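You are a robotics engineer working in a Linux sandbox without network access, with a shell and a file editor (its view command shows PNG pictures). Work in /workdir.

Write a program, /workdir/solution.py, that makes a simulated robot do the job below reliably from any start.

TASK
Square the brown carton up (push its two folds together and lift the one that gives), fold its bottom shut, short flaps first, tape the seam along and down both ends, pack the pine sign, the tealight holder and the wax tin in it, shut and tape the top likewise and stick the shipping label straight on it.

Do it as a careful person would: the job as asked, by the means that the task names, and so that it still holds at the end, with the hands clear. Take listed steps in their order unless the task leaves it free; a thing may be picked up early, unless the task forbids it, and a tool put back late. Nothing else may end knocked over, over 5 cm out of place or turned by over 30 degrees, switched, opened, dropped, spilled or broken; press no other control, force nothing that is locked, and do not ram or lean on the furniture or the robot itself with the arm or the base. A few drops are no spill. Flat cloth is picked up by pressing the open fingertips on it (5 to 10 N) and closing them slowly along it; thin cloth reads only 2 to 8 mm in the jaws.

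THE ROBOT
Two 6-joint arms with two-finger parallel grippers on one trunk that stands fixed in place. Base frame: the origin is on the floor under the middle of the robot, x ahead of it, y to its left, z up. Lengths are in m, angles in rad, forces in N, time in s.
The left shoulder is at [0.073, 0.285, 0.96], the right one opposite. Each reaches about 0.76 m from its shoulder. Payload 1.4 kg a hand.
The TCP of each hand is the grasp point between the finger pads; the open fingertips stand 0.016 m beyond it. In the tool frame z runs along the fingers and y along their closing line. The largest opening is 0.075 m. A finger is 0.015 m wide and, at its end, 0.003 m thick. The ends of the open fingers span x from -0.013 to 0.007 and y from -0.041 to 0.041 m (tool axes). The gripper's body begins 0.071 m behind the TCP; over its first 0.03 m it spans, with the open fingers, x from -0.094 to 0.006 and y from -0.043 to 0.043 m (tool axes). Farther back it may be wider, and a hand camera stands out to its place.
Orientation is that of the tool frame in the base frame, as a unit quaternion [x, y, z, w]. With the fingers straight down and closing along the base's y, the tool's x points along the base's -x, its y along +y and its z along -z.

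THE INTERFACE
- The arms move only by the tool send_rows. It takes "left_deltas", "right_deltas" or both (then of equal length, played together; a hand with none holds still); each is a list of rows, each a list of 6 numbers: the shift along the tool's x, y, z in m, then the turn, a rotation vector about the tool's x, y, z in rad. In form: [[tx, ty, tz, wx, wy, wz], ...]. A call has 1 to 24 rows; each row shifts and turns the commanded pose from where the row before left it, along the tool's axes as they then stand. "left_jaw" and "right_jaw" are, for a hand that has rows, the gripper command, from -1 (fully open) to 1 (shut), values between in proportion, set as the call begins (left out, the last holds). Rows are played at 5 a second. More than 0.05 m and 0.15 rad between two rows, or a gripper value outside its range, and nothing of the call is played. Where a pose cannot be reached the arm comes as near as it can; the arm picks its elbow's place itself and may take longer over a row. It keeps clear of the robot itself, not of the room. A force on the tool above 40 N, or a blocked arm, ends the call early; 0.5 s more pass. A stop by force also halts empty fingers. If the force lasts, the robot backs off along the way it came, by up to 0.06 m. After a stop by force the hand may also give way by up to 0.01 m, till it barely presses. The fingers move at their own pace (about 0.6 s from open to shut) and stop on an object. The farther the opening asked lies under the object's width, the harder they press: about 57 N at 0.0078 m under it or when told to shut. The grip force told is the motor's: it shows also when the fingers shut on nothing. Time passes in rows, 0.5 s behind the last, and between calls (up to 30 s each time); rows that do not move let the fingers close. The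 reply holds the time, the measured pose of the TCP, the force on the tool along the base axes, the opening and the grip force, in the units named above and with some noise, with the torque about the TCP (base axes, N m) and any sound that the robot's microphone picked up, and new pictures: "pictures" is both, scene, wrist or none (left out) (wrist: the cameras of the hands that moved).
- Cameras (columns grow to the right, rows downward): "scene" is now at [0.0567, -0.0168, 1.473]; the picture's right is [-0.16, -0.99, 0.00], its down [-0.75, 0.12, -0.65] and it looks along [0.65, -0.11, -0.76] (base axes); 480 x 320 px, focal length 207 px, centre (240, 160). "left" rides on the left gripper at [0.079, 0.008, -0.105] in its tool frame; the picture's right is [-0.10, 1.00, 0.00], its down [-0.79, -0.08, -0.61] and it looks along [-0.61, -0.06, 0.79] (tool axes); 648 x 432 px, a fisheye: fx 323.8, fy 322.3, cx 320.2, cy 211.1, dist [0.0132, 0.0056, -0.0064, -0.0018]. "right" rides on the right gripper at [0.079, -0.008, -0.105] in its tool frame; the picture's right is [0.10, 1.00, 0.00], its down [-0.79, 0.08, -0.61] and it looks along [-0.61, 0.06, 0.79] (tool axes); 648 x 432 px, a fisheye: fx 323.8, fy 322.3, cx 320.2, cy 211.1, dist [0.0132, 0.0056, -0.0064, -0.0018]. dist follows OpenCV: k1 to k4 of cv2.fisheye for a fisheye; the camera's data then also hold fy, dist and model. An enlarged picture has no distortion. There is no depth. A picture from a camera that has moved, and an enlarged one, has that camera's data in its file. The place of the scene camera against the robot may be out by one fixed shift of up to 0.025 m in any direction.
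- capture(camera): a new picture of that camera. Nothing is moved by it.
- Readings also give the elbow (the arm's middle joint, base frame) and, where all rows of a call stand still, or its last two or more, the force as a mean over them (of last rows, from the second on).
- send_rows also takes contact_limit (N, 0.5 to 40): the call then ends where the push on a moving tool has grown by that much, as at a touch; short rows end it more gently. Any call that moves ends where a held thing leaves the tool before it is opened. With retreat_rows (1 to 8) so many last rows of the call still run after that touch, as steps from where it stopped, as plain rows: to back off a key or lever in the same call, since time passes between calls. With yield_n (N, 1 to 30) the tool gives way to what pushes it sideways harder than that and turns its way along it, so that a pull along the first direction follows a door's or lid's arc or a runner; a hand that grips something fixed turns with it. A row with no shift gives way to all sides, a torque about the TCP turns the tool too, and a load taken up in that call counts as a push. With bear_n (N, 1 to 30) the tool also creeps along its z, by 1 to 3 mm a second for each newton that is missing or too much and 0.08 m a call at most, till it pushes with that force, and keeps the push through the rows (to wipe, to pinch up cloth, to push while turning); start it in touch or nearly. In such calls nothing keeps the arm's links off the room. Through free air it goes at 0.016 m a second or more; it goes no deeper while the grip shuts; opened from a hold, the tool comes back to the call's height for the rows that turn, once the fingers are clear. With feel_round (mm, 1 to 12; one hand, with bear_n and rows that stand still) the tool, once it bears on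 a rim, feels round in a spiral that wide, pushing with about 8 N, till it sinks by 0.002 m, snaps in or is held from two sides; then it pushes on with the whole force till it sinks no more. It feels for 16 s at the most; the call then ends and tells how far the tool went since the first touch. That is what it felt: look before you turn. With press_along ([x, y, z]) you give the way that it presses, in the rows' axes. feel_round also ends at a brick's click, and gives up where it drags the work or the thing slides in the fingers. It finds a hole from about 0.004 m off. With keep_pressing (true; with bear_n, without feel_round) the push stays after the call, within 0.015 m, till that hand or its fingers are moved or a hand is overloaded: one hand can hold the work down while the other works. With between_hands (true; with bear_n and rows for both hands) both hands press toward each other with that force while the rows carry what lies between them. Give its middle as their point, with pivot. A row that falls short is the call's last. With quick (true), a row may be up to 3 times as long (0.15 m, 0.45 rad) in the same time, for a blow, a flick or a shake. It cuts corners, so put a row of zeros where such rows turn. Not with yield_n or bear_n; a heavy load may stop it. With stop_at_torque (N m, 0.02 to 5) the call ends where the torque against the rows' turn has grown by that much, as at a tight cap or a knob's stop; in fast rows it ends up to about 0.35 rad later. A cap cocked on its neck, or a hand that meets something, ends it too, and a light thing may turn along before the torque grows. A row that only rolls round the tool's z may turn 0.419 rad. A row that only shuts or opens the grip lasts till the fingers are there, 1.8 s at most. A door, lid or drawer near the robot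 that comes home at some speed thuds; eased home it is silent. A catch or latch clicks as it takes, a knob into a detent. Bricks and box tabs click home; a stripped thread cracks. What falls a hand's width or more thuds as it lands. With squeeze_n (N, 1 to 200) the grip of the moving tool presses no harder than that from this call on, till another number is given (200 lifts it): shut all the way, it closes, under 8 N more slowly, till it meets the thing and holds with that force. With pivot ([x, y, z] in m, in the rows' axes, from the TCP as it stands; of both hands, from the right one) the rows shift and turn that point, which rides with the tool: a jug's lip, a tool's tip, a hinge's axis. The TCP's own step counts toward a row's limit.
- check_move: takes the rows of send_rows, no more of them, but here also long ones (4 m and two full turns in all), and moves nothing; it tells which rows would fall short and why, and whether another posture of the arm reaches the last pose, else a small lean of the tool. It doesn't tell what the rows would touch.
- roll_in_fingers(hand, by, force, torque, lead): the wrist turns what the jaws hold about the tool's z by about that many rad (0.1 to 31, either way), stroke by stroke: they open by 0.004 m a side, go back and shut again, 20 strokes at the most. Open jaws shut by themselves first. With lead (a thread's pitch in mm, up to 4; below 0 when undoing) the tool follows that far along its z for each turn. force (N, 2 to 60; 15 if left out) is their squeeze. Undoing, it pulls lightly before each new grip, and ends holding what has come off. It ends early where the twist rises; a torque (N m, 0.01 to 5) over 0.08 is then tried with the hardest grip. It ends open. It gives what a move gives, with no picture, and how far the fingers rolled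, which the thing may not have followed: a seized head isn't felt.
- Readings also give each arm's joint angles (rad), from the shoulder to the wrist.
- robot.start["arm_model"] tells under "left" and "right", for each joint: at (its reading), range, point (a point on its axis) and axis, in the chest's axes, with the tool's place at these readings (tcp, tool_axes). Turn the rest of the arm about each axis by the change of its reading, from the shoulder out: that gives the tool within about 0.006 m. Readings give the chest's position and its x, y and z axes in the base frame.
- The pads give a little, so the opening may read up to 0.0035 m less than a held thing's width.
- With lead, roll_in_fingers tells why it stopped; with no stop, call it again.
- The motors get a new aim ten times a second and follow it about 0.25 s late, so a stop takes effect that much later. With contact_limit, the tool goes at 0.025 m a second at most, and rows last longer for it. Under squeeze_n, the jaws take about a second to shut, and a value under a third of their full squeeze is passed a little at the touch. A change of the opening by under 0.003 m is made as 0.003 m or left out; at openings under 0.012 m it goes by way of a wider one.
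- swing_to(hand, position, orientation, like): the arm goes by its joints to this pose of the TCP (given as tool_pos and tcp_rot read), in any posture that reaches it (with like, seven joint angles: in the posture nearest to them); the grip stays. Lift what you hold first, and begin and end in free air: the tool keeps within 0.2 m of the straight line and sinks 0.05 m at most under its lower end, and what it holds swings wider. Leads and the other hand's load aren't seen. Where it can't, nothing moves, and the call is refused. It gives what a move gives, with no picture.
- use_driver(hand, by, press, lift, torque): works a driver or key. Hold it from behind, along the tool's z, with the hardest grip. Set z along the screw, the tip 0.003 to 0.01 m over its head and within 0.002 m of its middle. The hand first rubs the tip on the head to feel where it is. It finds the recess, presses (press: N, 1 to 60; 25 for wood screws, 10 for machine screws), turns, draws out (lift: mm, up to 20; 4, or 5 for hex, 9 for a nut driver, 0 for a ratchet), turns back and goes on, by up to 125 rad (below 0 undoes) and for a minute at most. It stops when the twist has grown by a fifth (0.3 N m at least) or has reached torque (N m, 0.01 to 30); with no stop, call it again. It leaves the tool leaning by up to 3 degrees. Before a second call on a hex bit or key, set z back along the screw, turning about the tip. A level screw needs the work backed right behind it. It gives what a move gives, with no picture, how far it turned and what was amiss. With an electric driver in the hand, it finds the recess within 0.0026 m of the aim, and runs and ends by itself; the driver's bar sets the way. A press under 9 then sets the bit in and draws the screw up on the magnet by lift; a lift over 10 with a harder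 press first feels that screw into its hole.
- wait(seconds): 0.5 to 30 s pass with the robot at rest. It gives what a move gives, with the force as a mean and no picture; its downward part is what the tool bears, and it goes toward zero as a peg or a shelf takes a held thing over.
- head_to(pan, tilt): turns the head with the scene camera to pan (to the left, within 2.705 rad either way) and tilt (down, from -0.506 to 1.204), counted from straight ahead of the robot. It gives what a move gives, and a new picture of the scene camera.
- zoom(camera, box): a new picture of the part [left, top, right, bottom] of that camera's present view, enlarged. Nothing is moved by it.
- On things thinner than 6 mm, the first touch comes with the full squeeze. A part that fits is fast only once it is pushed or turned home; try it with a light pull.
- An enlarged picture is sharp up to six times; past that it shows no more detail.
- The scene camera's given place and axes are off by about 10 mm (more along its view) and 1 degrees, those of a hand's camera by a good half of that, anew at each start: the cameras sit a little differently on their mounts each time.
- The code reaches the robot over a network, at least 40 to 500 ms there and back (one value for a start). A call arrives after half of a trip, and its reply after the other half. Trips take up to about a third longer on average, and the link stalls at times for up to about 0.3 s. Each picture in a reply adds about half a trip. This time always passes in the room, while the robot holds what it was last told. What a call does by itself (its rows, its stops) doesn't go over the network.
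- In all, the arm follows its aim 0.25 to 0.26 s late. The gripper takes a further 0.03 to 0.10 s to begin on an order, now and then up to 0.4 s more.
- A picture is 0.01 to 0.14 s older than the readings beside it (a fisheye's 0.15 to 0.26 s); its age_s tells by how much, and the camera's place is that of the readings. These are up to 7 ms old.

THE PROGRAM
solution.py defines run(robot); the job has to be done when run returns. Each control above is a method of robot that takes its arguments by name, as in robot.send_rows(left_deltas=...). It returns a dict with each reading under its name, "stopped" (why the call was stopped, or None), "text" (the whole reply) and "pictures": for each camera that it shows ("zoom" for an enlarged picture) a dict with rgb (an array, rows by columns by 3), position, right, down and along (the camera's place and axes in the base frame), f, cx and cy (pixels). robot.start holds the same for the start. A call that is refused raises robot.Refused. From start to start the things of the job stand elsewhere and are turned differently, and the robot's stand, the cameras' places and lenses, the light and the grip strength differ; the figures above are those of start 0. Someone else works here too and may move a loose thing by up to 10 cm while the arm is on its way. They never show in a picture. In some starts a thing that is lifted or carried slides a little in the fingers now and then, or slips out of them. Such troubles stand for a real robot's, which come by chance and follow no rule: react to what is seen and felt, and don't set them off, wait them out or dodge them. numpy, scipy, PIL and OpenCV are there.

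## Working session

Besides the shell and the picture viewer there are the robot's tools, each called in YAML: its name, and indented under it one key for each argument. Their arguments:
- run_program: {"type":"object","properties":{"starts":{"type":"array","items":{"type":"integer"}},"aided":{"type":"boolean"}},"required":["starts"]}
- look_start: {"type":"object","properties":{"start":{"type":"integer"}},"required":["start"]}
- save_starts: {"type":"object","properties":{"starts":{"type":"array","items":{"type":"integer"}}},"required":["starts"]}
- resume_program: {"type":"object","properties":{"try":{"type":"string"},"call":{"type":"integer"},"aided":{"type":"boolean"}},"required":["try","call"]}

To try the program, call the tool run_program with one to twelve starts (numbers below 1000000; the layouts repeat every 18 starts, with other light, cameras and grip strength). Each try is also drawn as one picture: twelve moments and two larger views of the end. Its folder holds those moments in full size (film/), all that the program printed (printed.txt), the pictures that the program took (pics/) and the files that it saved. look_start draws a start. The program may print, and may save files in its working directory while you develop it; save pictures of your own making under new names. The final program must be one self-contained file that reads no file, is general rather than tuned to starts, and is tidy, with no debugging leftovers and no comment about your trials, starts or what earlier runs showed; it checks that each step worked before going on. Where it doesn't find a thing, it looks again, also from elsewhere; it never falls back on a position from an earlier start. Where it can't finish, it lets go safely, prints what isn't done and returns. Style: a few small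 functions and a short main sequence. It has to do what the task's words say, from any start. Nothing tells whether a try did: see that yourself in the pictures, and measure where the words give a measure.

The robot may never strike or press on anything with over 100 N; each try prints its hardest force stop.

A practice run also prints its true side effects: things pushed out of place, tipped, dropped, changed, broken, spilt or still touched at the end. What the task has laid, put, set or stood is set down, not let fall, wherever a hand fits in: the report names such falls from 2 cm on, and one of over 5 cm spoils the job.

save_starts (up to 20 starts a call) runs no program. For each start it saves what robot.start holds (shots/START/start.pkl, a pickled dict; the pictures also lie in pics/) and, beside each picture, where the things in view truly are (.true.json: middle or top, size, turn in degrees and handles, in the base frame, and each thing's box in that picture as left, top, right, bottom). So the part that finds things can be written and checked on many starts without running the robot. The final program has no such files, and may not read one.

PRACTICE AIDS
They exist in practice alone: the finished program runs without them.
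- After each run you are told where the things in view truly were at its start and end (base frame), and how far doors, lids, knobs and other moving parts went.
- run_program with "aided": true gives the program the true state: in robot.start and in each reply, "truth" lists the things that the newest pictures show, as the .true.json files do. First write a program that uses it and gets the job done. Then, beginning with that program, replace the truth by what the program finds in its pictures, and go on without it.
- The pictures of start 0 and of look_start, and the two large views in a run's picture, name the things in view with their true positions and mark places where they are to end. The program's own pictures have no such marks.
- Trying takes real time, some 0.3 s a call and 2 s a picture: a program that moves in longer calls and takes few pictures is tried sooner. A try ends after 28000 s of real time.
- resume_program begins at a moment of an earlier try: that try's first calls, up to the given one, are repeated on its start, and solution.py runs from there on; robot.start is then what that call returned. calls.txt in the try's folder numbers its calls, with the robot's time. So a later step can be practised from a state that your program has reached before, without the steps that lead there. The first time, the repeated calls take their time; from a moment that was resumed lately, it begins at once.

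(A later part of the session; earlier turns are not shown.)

```bash
cd /workdir; cat src/f_turn.py src/g_flaps.py
```

```text
# ---------------------------------------------------------------- moving and tipping the carton


def leaning(hand, box, tilt, toward, spin=0):
    """Fingers at the hand's end of the carton: tilted from level toward ahead (0) or down (90), and spun about their length."""
    inward, lean = -SIDE[hand] * box.along, cos(toward) * box.across - sin(toward) * UP
    return frame(cos(tilt) * inward + sin(tilt) * lean, lean) @ yawed(spin)


def touching(point, normal, axes, force=0.0):
    """The leading edge of the fingertips on a surface, pressing on it."""
    return Pose(point, axes, -force * normal, np.array([np.interp(normal @ axes[:, 0], [-0.1, 0.1], [0.005, -0.011]), 0, 0.015]))


def on_end(hand, box, point, style, out=0.0, force=0.0):
    """The open jaws astride the end wall's edge: one finger's pad on that wall, across from a point in the carton's middle plane."""
    outward, pad = SIDE[hand] * box.along, np.array([-0.003, -0.0375 * sin(style[2]), 0.016])
    return Pose(point + (HALF_LENGTH + CARD + out) * outward, leaning(hand, box, *style), -force * outward, pad)


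def slide(arms, eyes, foot, yaw, near=0.015, straight=4):
    """Take the carton between the hands and slide it to a place."""
    def hand_at(hand, box, style, out=0.0, force=0.0):
        return on_end(hand, box, box.middle + (0.038 if box.turns in (LYING, LYING_TAPED) else 0.02) * UP, style, out, force)

    def hands(box, *how):
        return {hand: hand_at(hand, box, styles[hand], *how) for hand in SIDE}

    def room(hand, style):
        return min(0.012, arms.room(['carton'], 0.075, **{hand: [hand_at(hand, b, style, 0.02) for b in (box, goal)]}))

    for _ in range(4):
        box = eyes.carton()
        if norm(box.foot - foot) < near and abs(box.yaw - yaw) < straight:
            return
        goal = box._replace(foot=foot, yaw=yaw)
        styles = {hand: best(lambda *style: room(hand, style), (30, 38), (70, 85, 58), (90, -90)) for hand in SIDE}  # DEV print(styles, [round(float(room(h, styles[h])), 3) for h in SIDE])
        box = approach(arms, eyes.carton, lambda box: hands(box, 0.045), opening=0.075)
        squeeze = 3.5 if box.turns == LYING else 6
        arms.move(step=0.01, **in_step(hands(box, -0.002), hands(box, 0, squeeze)))
        way = [box._replace(foot=box.foot + k * (foot - box.foot), yaw=box.yaw + k * (yaw - box.yaw)) for k in (0.33, 0.67, 1)]
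        arms.move(step=0.015, rest=1, **in_step(*(hands(b, 0, squeeze) for b in way)))
        for hand in SIDE:
            arms.trim(hand, goal.across)
        arms.move(rest=1, **hands(goal, 0, squeeze))
        arms.move(step=0.012, **in_step(hands(goal), hands(goal, 0.05)))
        eyes.foresee(foot=foot, yaw=yaw)
    raise Trouble('the carton does not stay where it is slid to')


def on_upper_flap(box, site, style, angle, lift=0.0):
    """The left hand on the lying carton's upper flap, as the carton rises by angle on its far edge and comes to the site."""
    aside, tilt, flip = style
    k, beyond = np.interp(angle, [25, 72], [0, 1]), LONG_HINGE + (CARD if box.taped else FLAP)
    axes = yawed((1 - k) * box.yaw)
    pivot = (1 - k) * (box.foot + beyond * box.across) + k * (site - (HALF_WIDTH + CARD) * AHEAD)
    edge = pivot + axes @ turn(LEFT, angle) @ [-LONG_HINGE - FLAP - beyond, aside, 2 * HALF_WIDTH + 1.5 * CARD] + lift * UP
    inward, along, normal = (axes @ turn(LEFT, np.interp(angle, [0, 25, 72, 90], [38, 38, 90, 95]))).T
    fingers = sin(tilt) * inward - cos(tilt) * along
    return Pose(edge + 0.026 * inward, frame(fingers, flip * np.cross(normal, fingers)))


def rising_style(arms, box, site):
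    """The best way to stand the carton up from where it lies, and the room that it leaves."""
    def room(*style):
        way = [on_upper_flap(box, site, style, angle, 0.01) for angle in (0, 25, 50, 72, 90)]
        return min(0.02, arms.room(['carton'], 0.04, left=[way[0].back(0.06), *way]))

    style = best(room, (0.035, 0.055), (40, 30), (1, -1))
    return style, room(*style)


def lying_site(arms, eyes, box):
    """The nearest place where the lying carton leaves the left hand room at its open end."""
    def at(x, y, yaw):
        return box._replace(foot=on_table([x, y]), yaw=yaw)

    def merit(*place):
        black, red, leaflet = board_gaps(arms, at(*place))
        room = min(0.012, black + 0.005, red, leaflet + 0.004, rising_style(arms, at(*place), eyes.site)[1])
        return room - 0.02 * norm(at(*place).foot - box.foot) - 0.00005 * abs(place[2] - box.yaw)

    return at(*best(merit, eyes.site[0] + np.arange(-0.02, 0.07, 0.02), eyes.site[1] + np.arange(-0.12, 0.01, 0.03), (0, -10, -20)))


def stand_up(arms, eyes):
    """Hook the lying carton's upper flap, pinch it as the carton rises on its far edge, and stand it on that end."""
    def pinch(box, *how):
        return on_upper_flap(box, eyes.site, style, *how)

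    style = rising_style(arms, eyes.carton(), eyes.site)[0]  # DEV print(rising_style(arms, eyes.box, eyes.site))
    box = approach(arms, eyes.carton, lambda box: dict(left=pinch(box, 0, 0.008).back(0.06)), opening=0.065)
    arms.move(step=0.012, rest=1, left=pinch(box, 0, 0.005))
    arms.grip(left=0.024)
    arms.move(step=0.012, left=[pinch(box, angle) for angle in (8, 16, 22)])
    arms.move(rest=3, opening=0, left=pinch(box, 25))
    expect(0.0005 < arms.gap('left') < 0.008, 'the flap is not between the fingers')
    stood = Carton(eyes.site, 0, box.turns + 1)
    eyes.or_else = [box, stood]
    arms.move(step=0.015, rest=1, left=[pinch(box, *how) for how in ((35, 0.01), (47, 0.02), (60, 0.02), (72, 0.025))])
    arms.trim('left')
    arms.move(step=0.008, rest=1, left=[pinch(box, *how) for how in ((78, 0.012), (84, 0.003), (90, -0.005))])
    arms.grip(left=0.04)
    arms.move(step=0.02, left=[pinch(box, 90, lift) for lift in (0.02, 0.07)])
    eyes.foresee(**stood._asdict())


def lay_down(arms, eyes, foot):
    """Lift the taped carton by its ends, turn it onto its far side and set it down."""
    def hand_at(hand, box, style, k, lift=0.0, out=0.0, force=0.0):
        start, end = box.middle - 0.04 * box.across + 0.015 * UP, foot + 0.015 * AHEAD + (HALF_WIDTH + CARD + 0.04) * UP
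        return on_end(hand, box, start + k * (end - start) + lift * UP, np.add(style, [0, 62 * k, 0]), out, force)

    def hands(box, *how):
        return {hand: hand_at(hand, box, styles[hand], *how) for hand in SIDE}

    def room(hand, style):
        way = [hand_at(hand, box, style, *how) for how in ((0, 0, 0.04), (0, 0), (0.5, 0.05), (1, 0.03), (1, -0.005), (1, 0, 0.04))]
        return min(0.012, arms.room(['carton'], 0.075, **{hand: way}))

    box = eyes.carton()
    styles = {hand: best(lambda *style: room(hand, style), (26, 32), (35, 45, 25), (90, -90)) for hand in SIDE}  # DEV print(styles, [round(float(room(h, styles[h])), 3) for h in SIDE])
    box = approach(arms, eyes.carton, lambda box: hands(box, 0, 0, 0.045), opening=0.075)
    arms.move(step=0.01, rest=1, **hands(box, 0, 0, 0.012))
    for hand in SIDE:
        arms.trim(hand, box.across, UP)
    arms.move(step=0.006, rest=2, **in_step(hands(box, 0, 0, -0.004), hands(box, 0, 0, 0, 9)))
    eyes.or_else = [box, box._replace(foot=foot, turns=LYING_TAPED)]
    arms.move(step=0.008, **in_step(*(hands(box, k, lift, 0, 9) for k, lift in ((0.1, 0.025), (0.3, 0.05), (0.55, 0.062), (0.8, 0.06), (1, 0.045)))))
    arms.move(step=0.005, rest=1, **hands(box, 1, -0.008, 0, 6))
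    arms.move(step=0.012, **in_step(hands(box, 1), hands(box, 1, 0.005, 0.05)))
    eyes.foresee(foot=foot, turns=LYING_TAPED)


def turn_to(arms, eyes, turns):
    for _ in range(6):
        box = eyes.carton()
        if box.turns == turns:
            return
        if box.turns == LYING and abs(box.skew - 90) > 6:
            square_up(arms, eyes)
        elif box.turns == BOTTOM_UP:
            place = lying_site(arms, eyes, box._replace(turns=LYING_TAPED, yaw=0))
            slide(arms, eyes, on_table([eyes.site[0], place.foot[1]]), 0, 0.025, 7)
            lay_down(arms, eyes, place.foot)
        else:
            place = lying_site(arms, eyes, box)
            if rising_style(arms, box, eyes.site)[1] < min(0.008, rising_style(arms, place, eyes.site)[1]):
                slide(arms, eyes, place.foot, place.yaw, 0.015, 5)
            stand_up(arms, eyes)
    raise Trouble('the carton does not turn over')


def choose_site(arms, box):
    """Where the carton is to stand: in easy reach, clear of the leaflet, and with room for the right hand."""
    def merit(x, y):
        black, red, leaflet = np.min([board_gaps(arms, Carton(on_table([x, y]), yaw, UPRIGHT)) for yaw in (0, TAPING_YAW)], 0)
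        return min(black, 0.02) + 2 * min(leaflet, 0.03) + 0.1 * min(red, 0.15) - 0.2 * abs(y - 0.03) - 0.1 * abs(x - 0.38)

    nearest = max(0.32, box.corners()[:, 0].min() + 0.085)
    return on_table(best(merit, nearest + np.arange(0, 0.07, 0.01), np.arange(-0.08, 0.12, 0.01)))


# ---------------------------------------------------------------- the flaps

TAPING_YAW = -27


def on_flap(box, flap, angle, reach, out=0.0):
    """A point on a flap's outer face with the flap folded in by angle, the way to its free edge, and its normal."""
    side = 1 if flap in (NEAR, RIGHT_END) else -1
    if flap in (NEAR, FAR):
        inward, hinge = side * box.across, LONG_HINGE * UP - side * HALF_WIDTH * box.across
    else:
        inward, hinge = side * yawed(box.skew - 90) @ box.along, SHORT_HINGE * UP - side * HALF_LENGTH * box.along
    edgeward, normal = cos(angle) * UP + sin(angle) * inward, sin(angle) * UP - cos(angle) * inward
    return box.middle + hinge - CARD / 2 * inward + reach * edgeward + (0.002 + out) * normal, edgeward, normal


def ease_short_flaps(arms, eyes, foot, bends):
    """Pinch both short flaps, bring the carton to a place by them, square, and bend their stiff creases outward:
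    pushed in unbent, they would fold the carton flat again."""
    def pinch(hand, box, angle, height=0.0):
        point, edgeward, normal = on_flap(box, LEFT_END if hand == 'left' else RIGHT_END, angle, 0.047, -0.002)
        across = SIDE[hand] * np.cross(normal, edgeward)
        return Pose(point + height * edgeward, frame(sin(ahead) * across - cos(ahead) * edgeward, -across))

    def hands(box, angle=None, height=0.0):
        return {hand: pinch(hand, box, box.flaps[flap] if angle is None else angle, height) for hand, flap in (('left', LEFT_END), ('right', RIGHT_END))}

    ahead = np.interp(max(eyes.carton().foot[0], foot[0]), [0.33, 0.45], [18, 35])
    box = approach(arms, eyes.carton, lambda box: hands(box, None, 0.055), opening=0.05)
    arms.reach(**hands(box))
    arms.grip(left=0, right=0)
    expect(all(0.0005 < arms.gap(hand) < 0.008 for hand in SIDE), 'a short flap is not between the fingers')
    way = [box._replace(foot=box.foot + k * (foot - box.foot), yaw=(1 - k) * box.yaw, skew=box.skew + k * (90 - box.skew)) for k in (0.33, 0.67, 1)]
    arms.move(step=0.012, **in_step(*map(hands, way)))
    arms.move(step=0.006, rest=2, **in_step(*(hands(way[-1], angle, -0.004) for angle in np.linspace(0, bends[0], 5))))
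    arms.move(step=0.008, rest=1, **in_step(*(hands(way[-1], angle) for angle in np.linspace(*bends, 5))))
    arms.grip(left=0.03, right=0.03)
    arms.move(step=0.015, **hands(way[-1], bends[1], 0.06))
    eyes.foresee(foot=foot, yaw=0, skew=90, flaps=(*box.flaps[:2], min(bends[1], 0), min(bends[1], 0)))


def fold_short_flaps(arms, eyes):
    """Bend both short flaps right down into the carton, so that they stay down when let go.
    At first the fingers are spread, which keeps the end walls square."""
    def finger(hand, box, angle, force=0.0, out=0.0):
        point, _, normal = on_flap(box, LEFT_END if hand == 'left' else RIGHT_END, angle, np.interp(angle, [90, 150], [0.055, 0.045]), out)
        tilt = np.interp(angle, [0, 25, 45, 90, 135, 150, 180], [22, 28, 36, 50, 58, 64, 89])
        return touching(point, normal, leaning(hand, box._replace(yaw=box.yaw + box.skew - 90), tilt, 90), force)

    def hands(box, *how):
        return {hand: finger(hand, box, *how) for hand in SIDE}

    for _ in range(3):
        box = eyes.carton()
        if min(box.flaps[LEFT_END], box.flaps[RIGHT_END]) > 88:
            return
        start = min(box.flaps[LEFT_END], box.flaps[RIGHT_END], 45)
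        box = approach(arms, eyes.carton, lambda box: hands(box, start, 0, 0.025), opening=0.06)
        arms.move(step=0.008, rest=1, **in_step(hands(box, start, 0, -0.002), hands(box, start, 1.5)))
        box = box._replace(yaw=box.yaw + (box.skew - 90) / 2, skew=90)
        arms.move(step=0.005, rest=1, **hands(box, start, 2))
        for hand in SIDE:
            arms.trim(hand, box.across)
        arms.move(step=0.006, **in_step(*(hands(box, a, 4) for a in np.linspace(start + 5, 60, 5))))
        arms.move(step=0.01, opening=0, **in_step(*(hands(box, a, 3) for a in range(75, 151, 15))))
        for hand in SIDE:
            arms.move(step=0.01, rest=2, **{hand: [finger(hand, box, a, 4) for a in (165, 178)]})
            arms.move(step=0.012, **{hand: [finger(hand, box, a, 3) for a in (165, 150)]})
        arms.move(step=0.015, **in_step(*(hands(box, a) for a in (135, 120, 105, 90, 75)), hands(box, 45, 0, 0.035)))
        eyes.foresee(yaw=box.yaw, skew=90, flaps=(0, 0, 97, 97))
    raise Trouble('the short flaps do not stay down')


def on_seam(hand, box, along, across, force=0.0, height=0.0, toward=90):
    point = box.top + along * box.along + across * box.across + height * UP
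    return Pose(point, leaning(hand, box, 45, toward), -force * UP, np.array([0.003, 0, 0.016]))


def tow(arms, eyes, yaw):
    """Pinch the standing carton's far flap and slide the carton to its site by it. Gives the hand's pose by the flap's angle."""
    def pinch(box, angle, force=ZERO, lift=0.0):
        point = on_flap(box, FAR, angle, 0.058 + lift, -0.002)[0] - 0.045 * box.along
        return Pose(point, turn(box.along, -angle) @ leaning('right', box, tilt, 90), force, ZERO)

    tilt = np.interp(max(eyes.box.foot[0], eyes.site[0]), [0.37, 0.45], [42, 28])
    held = box = approach(arms, eyes.carton, lambda box: dict(right=pinch(box, box.flaps[FAR], lift=0.045)), opening=0.05)
    arms.reach(right=pinch(box, box.flaps[FAR]))
    arms.grip(right=0)
    expect(0.0005 < arms.gap('right') < 0.008, 'the far flap is not between the fingers')
    for _ in range(4):
        held = held._replace(foot=held.foot + eyes.site - box.foot, yaw=held.yaw + yaw - box.yaw)
        arms.move(step=0.012, rest=1, right=pinch(held, held.flaps[FAR], -2 * UP))
        box = eyes.carton(foot=eyes.site, yaw=yaw)
        if norm(box.foot - eyes.site) < 0.012 and abs(box.yaw - yaw) < 3:
            return functools.partial(pinch, held)
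    raise Trouble('the carton does not follow the hand')


def fold_long_flaps(arms, eyes):
    """Fold the near flap while the right hand steadies the carton by the far one, then that; the right hand keeps both shut."""
    def finger(hand, box, angle, force=0.0, out=0.0, reach=0.062, height=0.0):
        point, _, normal = on_flap(box, NEAR if hand == 'left' else FAR, angle, reach, out + 0.004 * cos(angle) ** 2)
        along, toward = (np.interp(angle, [30, 75], [0, 0.02]), 45 + angle / 4) if hand == 'left' else (-0.04, 85)
        return Pose(point + along * box.along + height * UP, leaning(hand, box, 42, toward), -force * normal, np.array([0, 0, 0.016]))

    def fold(hand, flap, stages):
        for angle, force in stages:
            steady = dict(right=pinch(25, -4 * UP - force * cos(angle) * box.across)) if hand == 'left' else {}
            arms.move(step=0.008, rest=1, **{hand: finger(hand, box, angle, force)}, **steady)
            arms.trim(hand, on_flap(box, flap, angle, 0)[1])

    pinch = tow(arms, eyes, TAPING_YAW)
    arms.travel(left=finger('left', eyes.box, 0, 0, 0.025, height=0.04), opening=0)
    arms.move(step=0.008, right=[pinch(angle, -5 * UP) for angle in (15, 30, 45)])
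    arms.move(step=0.008, rest=1, left=finger('left', eyes.box, 0, 0, 0.02), right=pinch(25, -4 * UP))
    box = eyes.carton(flaps=(eyes.box.flaps[NEAR], 25, 90, 90))
    arms.move(step=0.008, rest=1, left=finger('left', box, 0))
    arms.trim('left', UP, box.along)
    fold('left', NEAR, ((15, 5), (30, 8), (45, 7), (60, 6), (75, 5), (90, 8)))
    arms.move(step=0.01, right=[pinch(55, -2 * UP), pinch(40)])
    arms.move(rest=2, opening=0.045, right=pinch(30))
    arms.move(step=0.015, right=pinch(25, lift=0.05))
    box = eyes.carton(flaps=(90, 25, 90, 90))
    arms.move(step=0.012, opening=0, right=[finger('right', box, 25, 0, *how) for how in ((0.02, 0.105), (0.02, 0.08), (0.012,))])
    fold('right', FAR, ((45, 4), (60, 5), (75, 6), (90, 8)))
    arms.move(step=0.008, rest=1, left=on_seam('left', box, 0.025, -0.018, 10, toward=68), right=on_seam('right', box, -0.04, 0.012, 10))
    for along, force, opening in ((-0.05, 10, 0), (-0.062, 12, 0.046), (-0.075, 15, 0.046)):
        arms.trim('right', box.across, box.along)
        arms.move(step=0.006, rest=1, opening=opening, right=on_seam('right', box, along, 0.012 * (opening == 0), force))
    arms.withdraw('left', by=0.08)
    expect(min(eyes.carton(flaps=SHUT).flaps[:2]) > 80, 'the long flaps are not shut')
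```

```bash
cd /workdir; cat src/d_head.py src/y_flow.py dev/aid.py dev/m1.py dev/b.sh
```

```text
class Eyes:
    """The head camera, and what is known of the things on the table."""

    def __init__(self, robot, arms):
        self.robot, self.arms, self.things = robot, arms, arms.things
        self.mount, self.whole, self.site = np.zeros(6), None, None
        self.box, self.or_else, self.lying_gun, self.gun_places = Carton(on_table([0.4, 0]), 0, LYING, FLAT), [], None, {}

    def hidden(self, with_load=True):
        return np.vstack([self.arms.body(hand)[:None if with_load else BODY_BALLS] for hand in SIDE])

    def overview(self):
        self.whole = View(self.robot.head_to(pan=0, tilt=1.0)['pictures']['scene'], self.mount, None, self.hidden())
        return self.whole

    def look(self, point, size, with_load=True):
        """An enlarged picture that reaches size up and down from a point."""
        half = min(160, size * self.whole.focal / ((point - self.whole.eye) @ self.whole.axes[:, 2])) * np.array([1.5, 1])
        middle = np.clip(self.whole.project(point), half, [480, 320] - half)
        reply = self.robot.zoom(camera='scene', box=[int(v) for v in (*(middle - half), *(middle + half))])
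        return View(reply['pictures']['zoom'], self.mount, self.whole, self.hidden(with_load))

    def board(self, name, size, colour, near, swing):
        middle = self.whole.peak(colour, BOARD, 0.22, near, (0.28, 0.32))
        view, shape = self.look(middle, 0.24), slab(size, TABLE)
        x = fit(view, shape, colour, [*middle[:2], 0], 0.08, swing)
        expect(view.quality(shape(x), colour)[1] > 0.08, f'the {name} is not found')
        self.things[name] = standing(x, size, TABLE)
        return view, shape, x

    def take_stock(self):
        """Find everything anew; gives the sights that the camera can be checked by."""
        self.overview()
        sights = [self.board('black board', BLACK_BOARD, 'black', (0.5, 0.38), 30),
                  self.board('red board', RED_BOARD, 'maroon', (0.45, -0.4), 90),
                  self.find_carton(self.whole.peak('card', TABLE + 0.03, 0.25, (0.42, 0), (0.25, 0.4)))]
        middle, board = self.box.middle, self.things['black board']
        self.things['feeder'] = Block(board.middle + board.axes @ [0.083, 0.072, 0.045], board.axes, np.array([0.069, 0.06, 0.0375]))
        self.things['leaflet'] = leaflet(fit(self.whole, leaflet_shape, 'grey', [middle[0] + 0.2, middle[1], 0], 0.13, 5))
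        self.gun()
        return sights

    def survey(self):
        """Find the things, and how the camera sits: by the things' sizes, the robot's own plate and its fingertips."""
        self.mount[0] -= plate_offset(self.overview())
        self.mount = calibrate(self.take_stock() + [(self.whole, plate_shape, ZERO)], self.mount)
        self.whole.remount(self.mount)
        self.mount[:2] += self.fingertip_offset()[:2] * [0.5, 1]
        self.arms.park()
        self.take_stock()

    def fingertip_offset(self):
        middle, offsets = np.array([np.clip(self.box.foot[0] - 0.03, 0.33, 0.44), self.box.middle[1], TABLE + 0.1]), []

        def pose(hand, tilt, toward):
            return Pose(middle + 0.04 * SIDE[hand] * LEFT, leaning(hand, self.box._replace(yaw=0), tilt, toward, 180))

        self.arms.travel(opening=0, **{hand: pose(hand, *best(lambda *style: min(0.03, self.arms.room(**{hand: [pose(hand, *style)]})),
                                                               (25, 33, 41), (45, 60, 75))) for hand in SIDE})
        self.arms.grip(left=0, right=0)
        view = self.look(middle, 0.09)
        for hand in SIDE:
            tip = self.arms.where(hand)
            pixel = fingertip(view, tip, self.arms.reading(hand)[1][:, 2])
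            offsets += [] if pixel is None else [tip - view.at_height(pixel, tip[2])]
        return np.mean(offsets or [ZERO], 0)

    def foresee(self, **changes):
        self.box = self.box._replace(**changes)
        self.things['carton'] = self.box.block()

    def shows_carton(self, view, box):
        shown, edges, colour = view.quality(solid(box.faces()), 'card')
        return shown > 0.25 and edges > 0.13 and colour > 0.25

    def carton(self, **changes):
        """The carton, looked for where it should be after the given changes, and then around there."""
        self.foresee(**changes)
        view = self.look(self.box.block().middle, 0.19)
        box = fit_carton(view, self.box)
        if np.abs(np.subtract(box.flaps, self.box.flaps)).max() > 25:
            box = fit_carton(view, box._replace(skew=self.box.skew))
        if self.shows_carton(view, box):
            self.foresee(**box._asdict())
        else:
            self.find_carton(self.box.middle)
        self.or_else = []
        return self.box

    def find_carton(self, middle):
        """Look for the carton in a wide picture, in each of the ways that it may lie."""
        view, found = self.look(middle, 0.27), []
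        for box in (self.box, *self.or_else):
            for skew in (FLAT, 32, 54, 83) if box.turns == LYING else (90,):
                guess = box._replace(foot=on_table(middle), skew=skew)
                found.append(fit_carton(view, guess._replace(foot=2 * guess.foot - on_table(guess.middle)), 0.11, 40))
            found.append(fit_carton(view, box))
        box = max(found, key=lambda box: view.merit(solid(box.faces()), 'card'))
        expect(self.shows_carton(view, box), 'the carton is not found')
        self.box = box
        self.foresee()
        return view, lambda x: solid(box._replace(foot=on_table(x), yaw=x[2], skew=FLAT).faces()), carton_numbers(box)[:3]

    def good(self, name):
        """One of the goods, looked for around where it was, then all over the right half of the table."""
        board = self.things['red board']
        was, (colour, swing) = self.things.get(name, board), COLOUR_AND_SWING[name]
        for middle, reach in ((was.middle, 0.11), (board.middle, 0.2), (board.middle + 0.25 * LEFT, 0.2)):
            view = self.look(middle, reach + 0.05)
            x = fit(view, good_shape(name, BOARD), colour, [*middle[:2], yaw_of(was.axes[:, 0])], reach, swing)
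            foot = BOARD if board.gap(on_table(x) + 0.005 * UP) < 0 else TABLE
            x = fit(view, good_shape(name, foot), colour, x, 0.016, min(swing, 5))
            shown, edges, coloured = view.quality(good_shape(name, foot)(x), colour)  # DEV overlay(view, '%s q%.2f %.2f %.2f' % (name, shown, edges, coloured), good_shape(name, foot)(x))
            if shown > 0.3 and edges > 0.15 and coloured > 0.5:
                self.things[name] = standing(x, GOODS[name], foot)
                return self.things[name]
        raise Trouble(f'the {name} is not found')

    def label(self):
        """The label on its feeder; its x points away from the robot."""
        was, shape = self.things.get('label', self.things['feeder']), slab(LABEL, LABEL_HEIGHT)
        view = self.look(was.middle, 0.15)
        x = fit(view, shape, 'white', [*view.peak('white', LABEL_HEIGHT, 0.07, was.middle, (0.11, 0.11))[:2], yaw_of(was.axes[:, 0])], 0.024, 15)
        shown, edges, coloured = view.quality(shape(x), 'white')  # DEV overlay(view, 'label q%.2f %.2f %.2f' % (shown, edges, coloured), shape(x)); print('label', x)
        expect(shown > 0.3 and edges > 0.15 and coloured > 0.5, 'the label is not found')
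        self.things['label'] = standing(x, LABEL, LABEL_HEIGHT)
        return self.things['label']

    def held_label(self, tcp, axes):
        """The middle of the hanging label's free end, and the way that it points."""
        view, edge = self.look(tcp + 0.05 * axes[:, 2], 0.11, with_load=False), tcp - 0.004 * axes[:, 2]
        x = np.array([*edge[:2], yaw_of(axes[:, 2]), edge[2], 0, -np.degrees(np.arcsin(axes[2, 2])), 20])
        x = view.search(hanging_label, x, view.paint('white'), 0.02, 10, 0.004)[0]
        x = view.refine(hanging_label, x, [0.01, 0.01, 4, 0.003, 3, 5, 10], (8, 6, 3, 2))
        shown, edges, coloured = view.quality(hanging_label(x), 'white')  # DEV overlay(view, 'held q%.2f %.2f %.2f' % (shown, edges, coloured), hanging_label(x)); print('held label', x, self.th().get('shipping label'))
        expect(edges > 0.15 and coloured > 0.4, 'the label is not seen in the hand')
        start, run = hanging_label(x)[1][-1]
        return start + run / 2, x[2]

    def stuck_label(self, place):
        """By how much the label that lies near a place on the carton is askew."""
        view, shape = self.look(place, 0.12), slab(LABEL, place[2] - 0.002)
        x = fit(view, shape, 'white', [*place[:2], self.box.yaw + 90], 0.04, 20)  # DEV overlay(view, 'stuck q%.2f %.2f %.2f' % view.quality(shape(x), 'white'), shape(x)); print('stuck', np.round(1000 * (x[:2] - place[:2])), round(x[2] - 90 - self.box.yaw, 1), self.th().get('shipping label'))
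        expect(view.quality(shape(x), 'white')[2] > 0.5, 'the label is not on the carton')
        return x[2] - 90 - self.box.yaw

    def foresee_gun(self, gun):
        self.lying_gun, self.things['gun'] = gun, gun.block()

    def gun(self):
        """The lying gun, looked for where it should be and by its red hub."""
        def shape(x):
            return gun_shape(lying_gun(x))

        board = self.things['black board'].middle
        view = self.look(board, 0.22)
        found = [fit(view, shape, 'red', [*view.peak('red', BOARD + 0.055, 0.075, board, (0.28, 0.28))[:2], 0], 0.009, 180)]
        if self.lying_gun:
            roll = self.lying_gun.roller + self.lying_gun.axes @ ROLL
            known = np.array([*roll[:2], yaw_of(self.lying_gun.axes[:, 0])])
            found += [known, fit(view, shape, 'red', known, 0.012, 5)]
        x = max(found, key=lambda x: view.merit(shape(x), 'red'))
        expect(view.quality(shape(x), 'red')[1] > 0.14, 'the tape gun is not found')
        self.foresee_gun(lying_gun(x))
        return self.lying_gun

    def held_gun(self, guess):
        view = self.look(guess.roller + guess.axes @ [-0.1, 0.03, 0], 0.14, with_load=False)
        gun = fit_held_gun(view, guess, self.arms.where('left', ZERO))
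        expect(view.quality(gun_shape(gun), 'red')[1] > 0.1, 'the tape gun is not seen in the hand')
        return gun




# ---------------------------------------------------------------- the job


def look_round(arms, eyes):
    arms.park()
    eyes.survey()
    eyes.site = choose_site(arms, eyes.box)
    eyes.gun_places = dict(home=eyes.lying_gun, stand=gun_stand(arms))
    for name in GOODS:
        eyes.good(name)


def ease_bottom(arms, eyes):
    ease_short_flaps(arms, eyes, eyes.site, (-45, -6))


STEPS = [('finding the things', look_round),
         ('laying the tape gun aside', move_gun, 'stand'),
         ('squaring the carton up', square_up),
         ('standing it bottom up', turn_to, BOTTOM_UP),
         ('easing the short bottom flaps', ease_bottom),
         ('folding the short bottom flaps', fold_short_flaps),
         ('shutting and taping the bottom', seal),
         ('turning the carton upright', turn_to, UPRIGHT),
         ('opening it wide', open_up),
         *((f'packing the {name}', pack, name) for name in GOODS),
         ('folding the short top flaps', fold_short_flaps),
         ('shutting and taping the top', seal),
         ('putting the tape gun back', move_gun, 'home'),
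         ('sticking the label on', stick_label)]
TRIES = 4


def let_go(arms, eyes):
    """Ease off, put back what is carried and take both hands out of the way."""
    for hand, arm in arms.arm.items():
        arm.bias = ZERO
        if arm.origin is None or arms.gap(hand) < 0.01:
            arm.take()
    pinching = {hand: 0.03 for hand, arm in arms.arm.items() if arm.origin is None and arm.opening < 0.0005 < arms.gap(hand)}
    with contextlib.suppress(Trouble):
        arms.move(rest=3, opening=pinching, **{hand: Pose(arms.where(hand, TIP), arms.reading(hand)[1]) for hand in SIDE})
    for hand, arm in arms.arm.items():
        for _ in range(4):
            with contextlib.suppress(Trouble):
                arms.withdraw(hand)
            if arms.things['carton'].gap(arms.where(hand)) > 0.02:
                break
        if arm.origin is not None:
            arms.move(step=0.015, **{hand: arms.aim(hand).moved(0.06 * UP)})
            arms.set_down(hand, arm.origin, 0.075)
    arms.park()


def attempt(arms, eyes, title, step, *what):
    """Do a step; after trouble, let go, look at everything anew and try it again. Tells whether it is done."""
    for count in range(TRIES):
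        try:
            if count:
                let_go(arms, eyes)
                eyes.take_stock()
            step(arms, eyes, *what)
            return True
        except (Trouble, arms.robot.Refused) as trouble:
            print(f'Trouble {title}: {trouble}')  # DEV troubled(arms, eyes, title, trouble)
    return False
# ======== development only: truth-backed eyes, logging ========
import pickle, os
np.set_printoptions(precision=3, suppress=True, linewidth=160)
def carton_fit(th):
    def model(x):
        K=Rot.from_rotvec(x[3:6]).as_matrix(); H,L,W=K.T; a=x[6]; d=-np.cos(a)*L+np.sin(a)*W; n=np.sin(a)*L+np.cos(a)*W; o=x[:3]
        side={'front':(o-0.075*d-0.00175*W,L,0.051),'back':(o+0.075*d+0.00175*W,-L,0.051),'left':(o+0.105*L+0.00175*n,d,0.047),'right':(o-0.105*L-0.00175*n,-d,0.047)}
        r=[]
        for k,(p,ax,h) in side.items():
            t=th.get('brown carton %s wall'%k)
            if t: r+=[*(p-t['centre']),*(0.1*(H+t['axis'])),0.1*(a-np.radians(180-t['now'] if k=='back' else t['now']))]
            for e,sg in (('bottom',1),('top',-1)):
                t=th.get('brown carton %s %s flap'%(k,e))
                if t: r+=[*(p-sg*h*H-t['pivot']),*(0.1*(sg*ax-t['axis']))]
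        return r+[1e-5*(a-np.pi/2)]*7
    top=None
    for b in (0,1.57,-1.57,3.0):
        s=least_squares(model,[0.4,0,0.82,0,b,0,1.4])
        if top is None or s.cost<top.cost: top=s
        if top.cost<2e-5: break
    x=top.x
    return x[:3],Rot.from_rotvec(x[3:6]).as_matrix(),np.degrees(x[6])
def true_carton(th,old):
    o,K,a=carton_fit(th); yaw=yaw_of(K[:,1])-90; H=yawed(yaw).T@K[:,0]
    pitch=np.degrees(np.arctan2(-H[2],H[0])); turns=int(round(pitch/90))%4
    foot=on_table(o+(0.075*cos(a)*K[:,1] if turns==0 else 0))
    names={1:('front bottom','back bottom','left bottom','right bottom'),3:('back top','front top','left top','right top')}.get(turns)
    flaps=tuple(th.get('brown carton %s flap'%n,{'now':old.flaps[i]})['now'] for i,n in enumerate(names)) if names else (0,0,0,0)
    box=Carton(foot,yaw,turns,a,flaps)
    return box,(wrap(pitch,90),np.degrees(np.arcsin(K[2,1])),o[2]-box.middle[2])
def true_gun(t,G0):
    c=np.array(t['centre']); d=np.array(t['handles'][0])-c
    def f(w):
        G=Rot.from_rotvec(w).as_matrix()@G0; n=G[:,0]
        return [*((G@[-0.0935,-0.017,0]-d)/0.0005),(np.degrees(np.arccos(np.clip(G[2,2],-1,1)))-t['tilt'])/0.3,*(0.02*w),wrap(yaw_of(n)-t['yaw'])/0.5]
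    G=yawed(t['yaw']) if t['tilt']<3 else Rot.from_rotvec(least_squares(f,np.zeros(3)).x).as_matrix()@G0
    return Gun(c+G@[0.1415,-0.0505,0],G)
def true_block(t):
    lo,hi=t['foot_top_z']; return Block(np.array([*t['centre'][:2],(lo+hi)/2]),yawed(t['yaw']),np.array([*t['size'][:2],hi-lo])/2)
LAST={}
def overlay(v,name,*shapes):
    im=(v.picture['rgb']*(0.65+0.35*v.open)[...,None]).astype(np.uint8)
    for s in shapes:
        for u in v.project(Sketch(s,v.eye,0.005).points): cv2.circle(im,tuple(int(k) for k in np.round(u)),0,(0,255,255),-1)
    cv2.putText(im,'%d %s'%(CALLS[0],name),(4,14),0,0.5,(255,255,0),1); cv2.imwrite('o_%04d.jpg'%CALLS[0],im[...,::-1])
def show_box(b): return '%d (%.3f %.3f) y%.0f a%.0f%s'%(b.turns,*b.foot[:2],b.yaw,b.skew,np.round(b.flaps).astype(int) if b.turns%2 else '')
class DevEyes(Eyes):
    said=None
    def look(s,*a,**k):
        s.view=v=Eyes.look(s,*a,**k); import sys; pic=dict(v.picture); pic['rgb']=cv2.imencode('.png',pic['rgb'])[1]
        with open('data.pkl','ab') as f:
            pickle.dump(dict(tag=sys._getframe(1).f_code.co_name,call=CALLS[0],pic=pic,truth=LAST.get('truth'),mount=s.mount.copy(),box=s.box and tuple(s.box),hidden=s.hidden(k.get('with_load',True)),
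                whole=None if s.whole.picture is getattr(s,'kept',None) else s.whole.picture,pose={h:s.arms.reading(h) for h in SIDE},things={k:tuple(t) for k,t in s.things.items()}),f)
        s.kept=s.whole.picture; return v
    def th(s): return {t['name']:t for t in LAST.get('truth') or []}
    def shows_carton(s,view,box):
        ok=Eyes.shows_carton(s,view,box); q=view.quality(solid(box.faces()),'card'); overlay(view,show_box(box)+' q%.2f %.2f %.2f'%q,solid(box.faces())); text='BOX '+show_box(box); th=s.th()
        if sum('wall' in n or 'flap' in n for n in th)>=4:
            t,off=true_carton(th,box); e=1000*(box.foot-t.foot)[:2]
            if t.turns!=box.turns or np.abs(e).max()>6 or abs(t.yaw-box.yaw)>2.5 or abs(t.skew-box.skew)>2.5 or np.abs(np.subtract(t.flaps,box.flaps)).max()>6: text+=' TRUE '+show_box(t)
            if max(abs(off[0]),abs(off[1]))>2.5: text+=' OFF %.0f %.0f'%off[:2]
        else: text+=' ?'
        if not ok or q[1]<0.13: text+=' Q %.2f %.2f %.2f'%q
        if not ok or s.said is None or s.said.turns!=box.turns or norm(s.said.foot-box.foot)>0.004 or np.abs(carton_numbers(s.said)-carton_numbers(box)).max()>2.5 or 'TRUE' in text: log(s.arms,text)
        s.said=box; return ok
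    def fingertip_offset(s):
        o=Eyes.fingertip_offset(s); overlay(s.view,'tips'); log(s.arms,'tips %s'%np.round(1000*o[:2])); return o
    def gun(s):
        try: g=Eyes.gun(s)
        except Trouble: overlay(s.view,'no gun'); raise
        overlay(s.view,'gun q%.2f %.2f %.2f'%s.view.quality(gun_shape(g),'red'),gun_shape(g)); t=s.th().get('red tape gun')
        if t and norm(g.roller-true_gun(t,g.axes).roller)>0.007: log(s.arms,'gun err %s tilt %s'%(np.round(1000*(g.roller-true_gun(t,g.axes).roller)),t['tilt']))
        return g
    def held_gun(s,guess):
        try: g=Eyes.held_gun(s,guess)
        except Trouble: overlay(s.view,'no held gun',gun_shape(guess)); raise
        overlay(s.view,'held q%.2f %.2f %.2f'%s.view.quality(gun_shape(g),'red'),gun_shape(g)); t=s.th().get('red tape gun')
        log(s.arms,'held gun off %s %s true %s'%(np.round(1000*(g.roller-guess.roller)),np.degrees(Rot.from_matrix(g.axes@guess.axes.T).as_rotvec()).round(),np.round(1000*(true_gun(t,g.axes).roller-guess.roller)) if t else '?'))
        return g
import builtins
LOUD=[False]
def print(*a):
    with open('log.txt','a') as f: builtins.print(*a,file=f)
    if LOUD[0]: builtins.print(*a)
def say(*a):
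    print(*a)
    if not LOUD[0]: builtins.print(*a)
def troubled(arms,eyes,title,trouble):
    import traceback; tb=traceback.extract_tb(trouble.__traceback__)
    say('#%d T %s: %s'%(CALLS[0],'>'.join(f.name for f in tb[1:] if f.name not in ('g','expect','move','traced_move','call')),str(trouble)[:110])); save()
    if eyes.whole is not None: overlay(eyes.look(eyes.box.middle+0.04*UP,0.27),'trouble')
def steps(arms,eyes,last=99):
    while STEP[0]<min(last+1,len(STEPS)):
        log(arms,'STEP %d %s'%(STEP[0],STEPS[STEP[0]][0])); save()
        if not attempt(arms,eyes,*STEPS[STEP[0]]): say('FAILED step',STEP[0],'#%d'%CALLS[0]); return
        STEP[0]+=1
    save(); say('DONE to step',STEP[0]-1,'#%d'%CALLS[0])
def log(arms,text): print('%4.0f #%d %s'%(arms.reply['time'],CALLS[0],text))
CALLS=[0]
class Counted:
    def __init__(s,r): s._r=r; s.start=r.start; s.Refused=r.Refused
    def __getattr__(s,n):
        def call(**k):
            CALLS[0]+=1; r=getattr(s._r,n)(**k); LAST['truth']=r.get('truth')
            extra=[l for l in r.get('text','').split('\n') if l and not l.startswith(('time','left','right','chest','head','stops so far','stopped in','picture','zoom','truth'))]
            extra+=[l.replace('out of reach, approached as far as the arm can:','') for l in r.get('text','').split('\n') if 'out of reach' in l]
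            if extra and n=='send_rows': print('     #%d'%CALLS[0],' | '.join(extra)[:150])
            return r
        return call
def traced(name):
    f=globals()[name]
    def g(arms,*a,**k):
        log(arms,'> '+name); save(); return f(arms,*a,**k)
    g.__name__=name; globals()[name]=g
for n in 'lay_out push_folds press_over slide stand_up lay_down ease_short_flaps fold_short_flaps fold_long_flaps tow pick_gun tack run_strip pick_good stow_good peel_label lay_label rub_label let_go'.split(): traced(n)
CROP=np.s_[80:293,160:480]; ONLY=None; TRACE=set(); SHOW='wrist'; FORCES=False; SPLIT=0; LOCAL=False
def fmt(v): return '('+' '.join('%d'%round(k) for k in v)+')'
_move=Arms.move
def move(s,*a,**k):
    import sys; fr=sys._getframe(1); name=fr.f_code.co_name
    n=min([len(k[h]) if isinstance(k[h],list) else 1 for h in SIDE if h in k])
    if name in TRACE and SPLIT and n>SPLIT:
        for i in range(0,n,SPLIT): traced_move(s,name,*a,**{**k,'rest':k.get('rest',0) if i+SPLIT>=n else 0,**{h:k[h][i:i+SPLIT] for h in SIDE if h in k}})
    else: traced_move(s,name,*a,**k)
def traced_move(s,name,*a,**k):
    _move(s,*a,**k)
    if name in TRACE:
        hands=[h for h in SIDE if h in k]; text=' '.join('%s%s%s'%(h[0].upper(),fmt(1000*s.lag(h)),'F'+fmt(s.reply[h+'_force']) if FORCES else '') for h in hands); th={}
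        for h in ([h for h in hands if ONLY in (None,h)] if SHOW=='wrist' else ['zoom'] if SHOW=='zoom' else []):
            if h=='zoom': v=EYE[0].look(np.mean([s.aim(h).point for h in hands],0),0.16); im=v.picture['rgb'].copy()
            else: r=s.robot.capture(camera=h); im=cv2.resize(r['pictures'][h]['rgb'][CROP],(480,320),interpolation=cv2.INTER_CUBIC); im=(255*(im/255)**0.7).astype(np.uint8)
            th.update({t['name']:t for t in LAST['truth'] or []})
            cv2.putText(im,'%d %s %s'%(CALLS[0],name,h),(4,14),0,0.5,(255,255,0),1); cv2.imwrite('o_%04d.jpg'%CALLS[0],im[...,::-1])
        if sum('wall' in n or 'flap' in n for n in th)>=2:
            t,off=true_carton(th,EYE[0].box); text+=' T '+show_box(t)+(' OFF %.0f %.0f %.3f'%off if max(abs(off[0]),abs(off[1]),500*abs(off[2]))>2.5 else '')
            if LOCAL:
                o,K,_=carton_fit(th); text+=' in '+' '.join(fmt(1000*K.T@(s.where(h)-o))+fmt(100*K.T@s.reading(h)[1][:,2]) for h in hands)
            elif t.turns==0: text+=''.join(' %s%.0f'%(''.join(w[0] for w in n.split()[2:4]),v['now']) for n,v in th.items() if 'flap' in n and abs(v['now'])>1)
        if 'red tape gun' in th and len(s.arm['left'].held):
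            b=EYE[0].box; g0=MORE.get('hold',WORK_HOLD).gun(*s.reading('left')); g=true_gun(th['red tape gun'],g0.axes)
            text+=' G%s rot%s apart %.0f'%(fmt(1000*(g.roller-b.top)@b.axes),fmt(np.degrees(Rot.from_matrix(g.axes@g0.axes.T).as_rotvec())@b.axes),1000*apart(s.body('left'),s.body('right')))
        log(s,' .%s %s'%(name[:5],text))
Arms.move=move; EYE=[]
_route=Arms.route
def route(s,hand,goal,other,ignore):
    q=_route(s,hand,goal,other,ignore); b=s.arm[hand].balls(q); g=np.minimum(s.clearance(b,ignore),apart(b,other))
    if g.min()<min(0.012,g[0]-0.004,g[-1]-0.004): print('     #%d ROUTE'%CALLS[0],hand,np.round(1000*g[::2]).astype(int))
    return q
Arms.route=route
_row=Arm.row
def row(s,aim):
    q,m=joints(s.name,[aim])
    if m[0]<-0.03 and CALLS[0]!=getattr(s,'warned',None): s.warned=CALLS[0]; print('     #%d REACH'%CALLS[0],s.name,aim.point,q[0].round(1),m.round(2))
    return _row(s,aim)
Arm.row=row

STEP=[0]
def save(name=None):
    e=EYE[0]; a=e.arms
    if e.whole is None: return
    st=dict(e={k:(tuple(v) if isinstance(v,tuple) else v) for k,v in e.__dict__.items() if k in('mount','box','site','table_edge','lying_gun')},whole=e.whole.picture,
        things={k:tuple(t) for k,t in a.things.items()},arm={h:{k:(tuple(v) if k in ('aim','origin') and v is not None else v) for k,v in a.arm[h].__dict__.items()} for h in SIDE},calls=CALLS[0],time=a.reply['time'],
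        more={k:tuple(v) for k,v in e.gun_places.items()},step=STEP[0])
    pickle.dump(st,open('s_%d.pkl'%CALLS[0],'wb'))
    if name: log(a,'saved '+name)
MORE={}
def restore(run):
    import glob; p=np.array(EYE[0].arms.reading('left')[0])
    st=min((pickle.load(open(f,'rb')) for f in glob.glob('/workdir/runs/%s_*/s_*.pkl'%run)),key=lambda st:abs(st.get('time',0)-EYE[0].arms.reply['time'])+norm(st['arm']['left']['aim'][0]-p)); e=EYE[0]; a=e.arms; e.__dict__.update(st['e']); e.box=Carton(*e.box); e.lying_gun=Gun(*e.lying_gun); e.whole=View(st['whole'],e.mount)
    a.things.update({k:Block(*t) for k,t in st['things'].items()}); CALLS[0]=st['calls']; e.gun_places={k:Gun(*v) for k,v in st['more'].items()}; STEP[0]=st.get('step',0)
    if abs(st['time']-a.reply['time'])>0.6: print('RESTORE MISMATCH',st['time'],a.reply['time'])
    for h in SIDE: a.arm[h].__dict__.update(st['arm'][h]); a.arm[h].aim=Pose(*a.arm[h].aim); a.arm[h].origin=a.arm[h].origin and Pose(*a.arm[h].origin)
def run(robot):
    import traceback
    robot=Counted(robot); arms=Arms(robot)
    EYE.append(EYES(robot,arms))
    try: main(arms,EYE[0])
    except Trouble as e: say('#%d TROUBLE %s'%(CALLS[0],e))
    except Exception: say(traceback.format_exc()[-700:])
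    robot.head_to(pan=2.5,tilt=-0.4)
EYES=DevEyes

def peek(arms,hand,eye,target,name='peek'):
    """wrist camera at eye looking at target"""
    c=np.array([0.079,0,-0.105]); v=unit(np.array([-0.61,0,0.79])); C=frame(v,np.array([0.79,0,0.61])); best_=None
    for spin in range(0,360,20):
        R=frame(target-eye,UP+0.01*AHEAD)@yawed(spin)@C.T; p=Pose(eye,R,ZERO,c); r=arms.room(opening=0,**{hand:[p]})
        if best_ is None or r>best_[0]: best_=r,p
    if best_[0]<0: print('peek no room',best_[0]); return
    arms.travel(opening=0,**{hand:best_[1]}); im=arms.robot.capture(camera=hand)['pictures'][hand]['rgb']; im=cv2.resize(im[56:376,84:564],(480,320)); im=(255*(im/255)**0.7).astype(np.uint8)
    cv2.putText(im,'%d %s %s'%(CALLS[0],name,hand),(4,14),0,0.5,(255,255,0),1); cv2.imwrite('o_%04d.jpg'%CALLS[0],im[...,::-1])
def ends(arms,eyes):
    b=eyes.box
    for h in SIDE: peek(arms,h,b.top+SIDE[h]*0.27*b.along+0.12*UP-0.05*b.across,b.top+SIDE[h]*0.105*b.along-0.03*UP)
    arms.park()
TRACE=set(); SHOW='zoom'; TRIES=2
def main(arms,eyes):
    steps(arms,eyes,5)
cd /workdir; cat src/[a-c]*.py $(ls src/d_*.py 2>/dev/null) src/[e-y]*.py dev/aid.py dev/$1.py | sed 's/  # DEV /; /' > solution.py; python3 -m py_compile solution.py
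```

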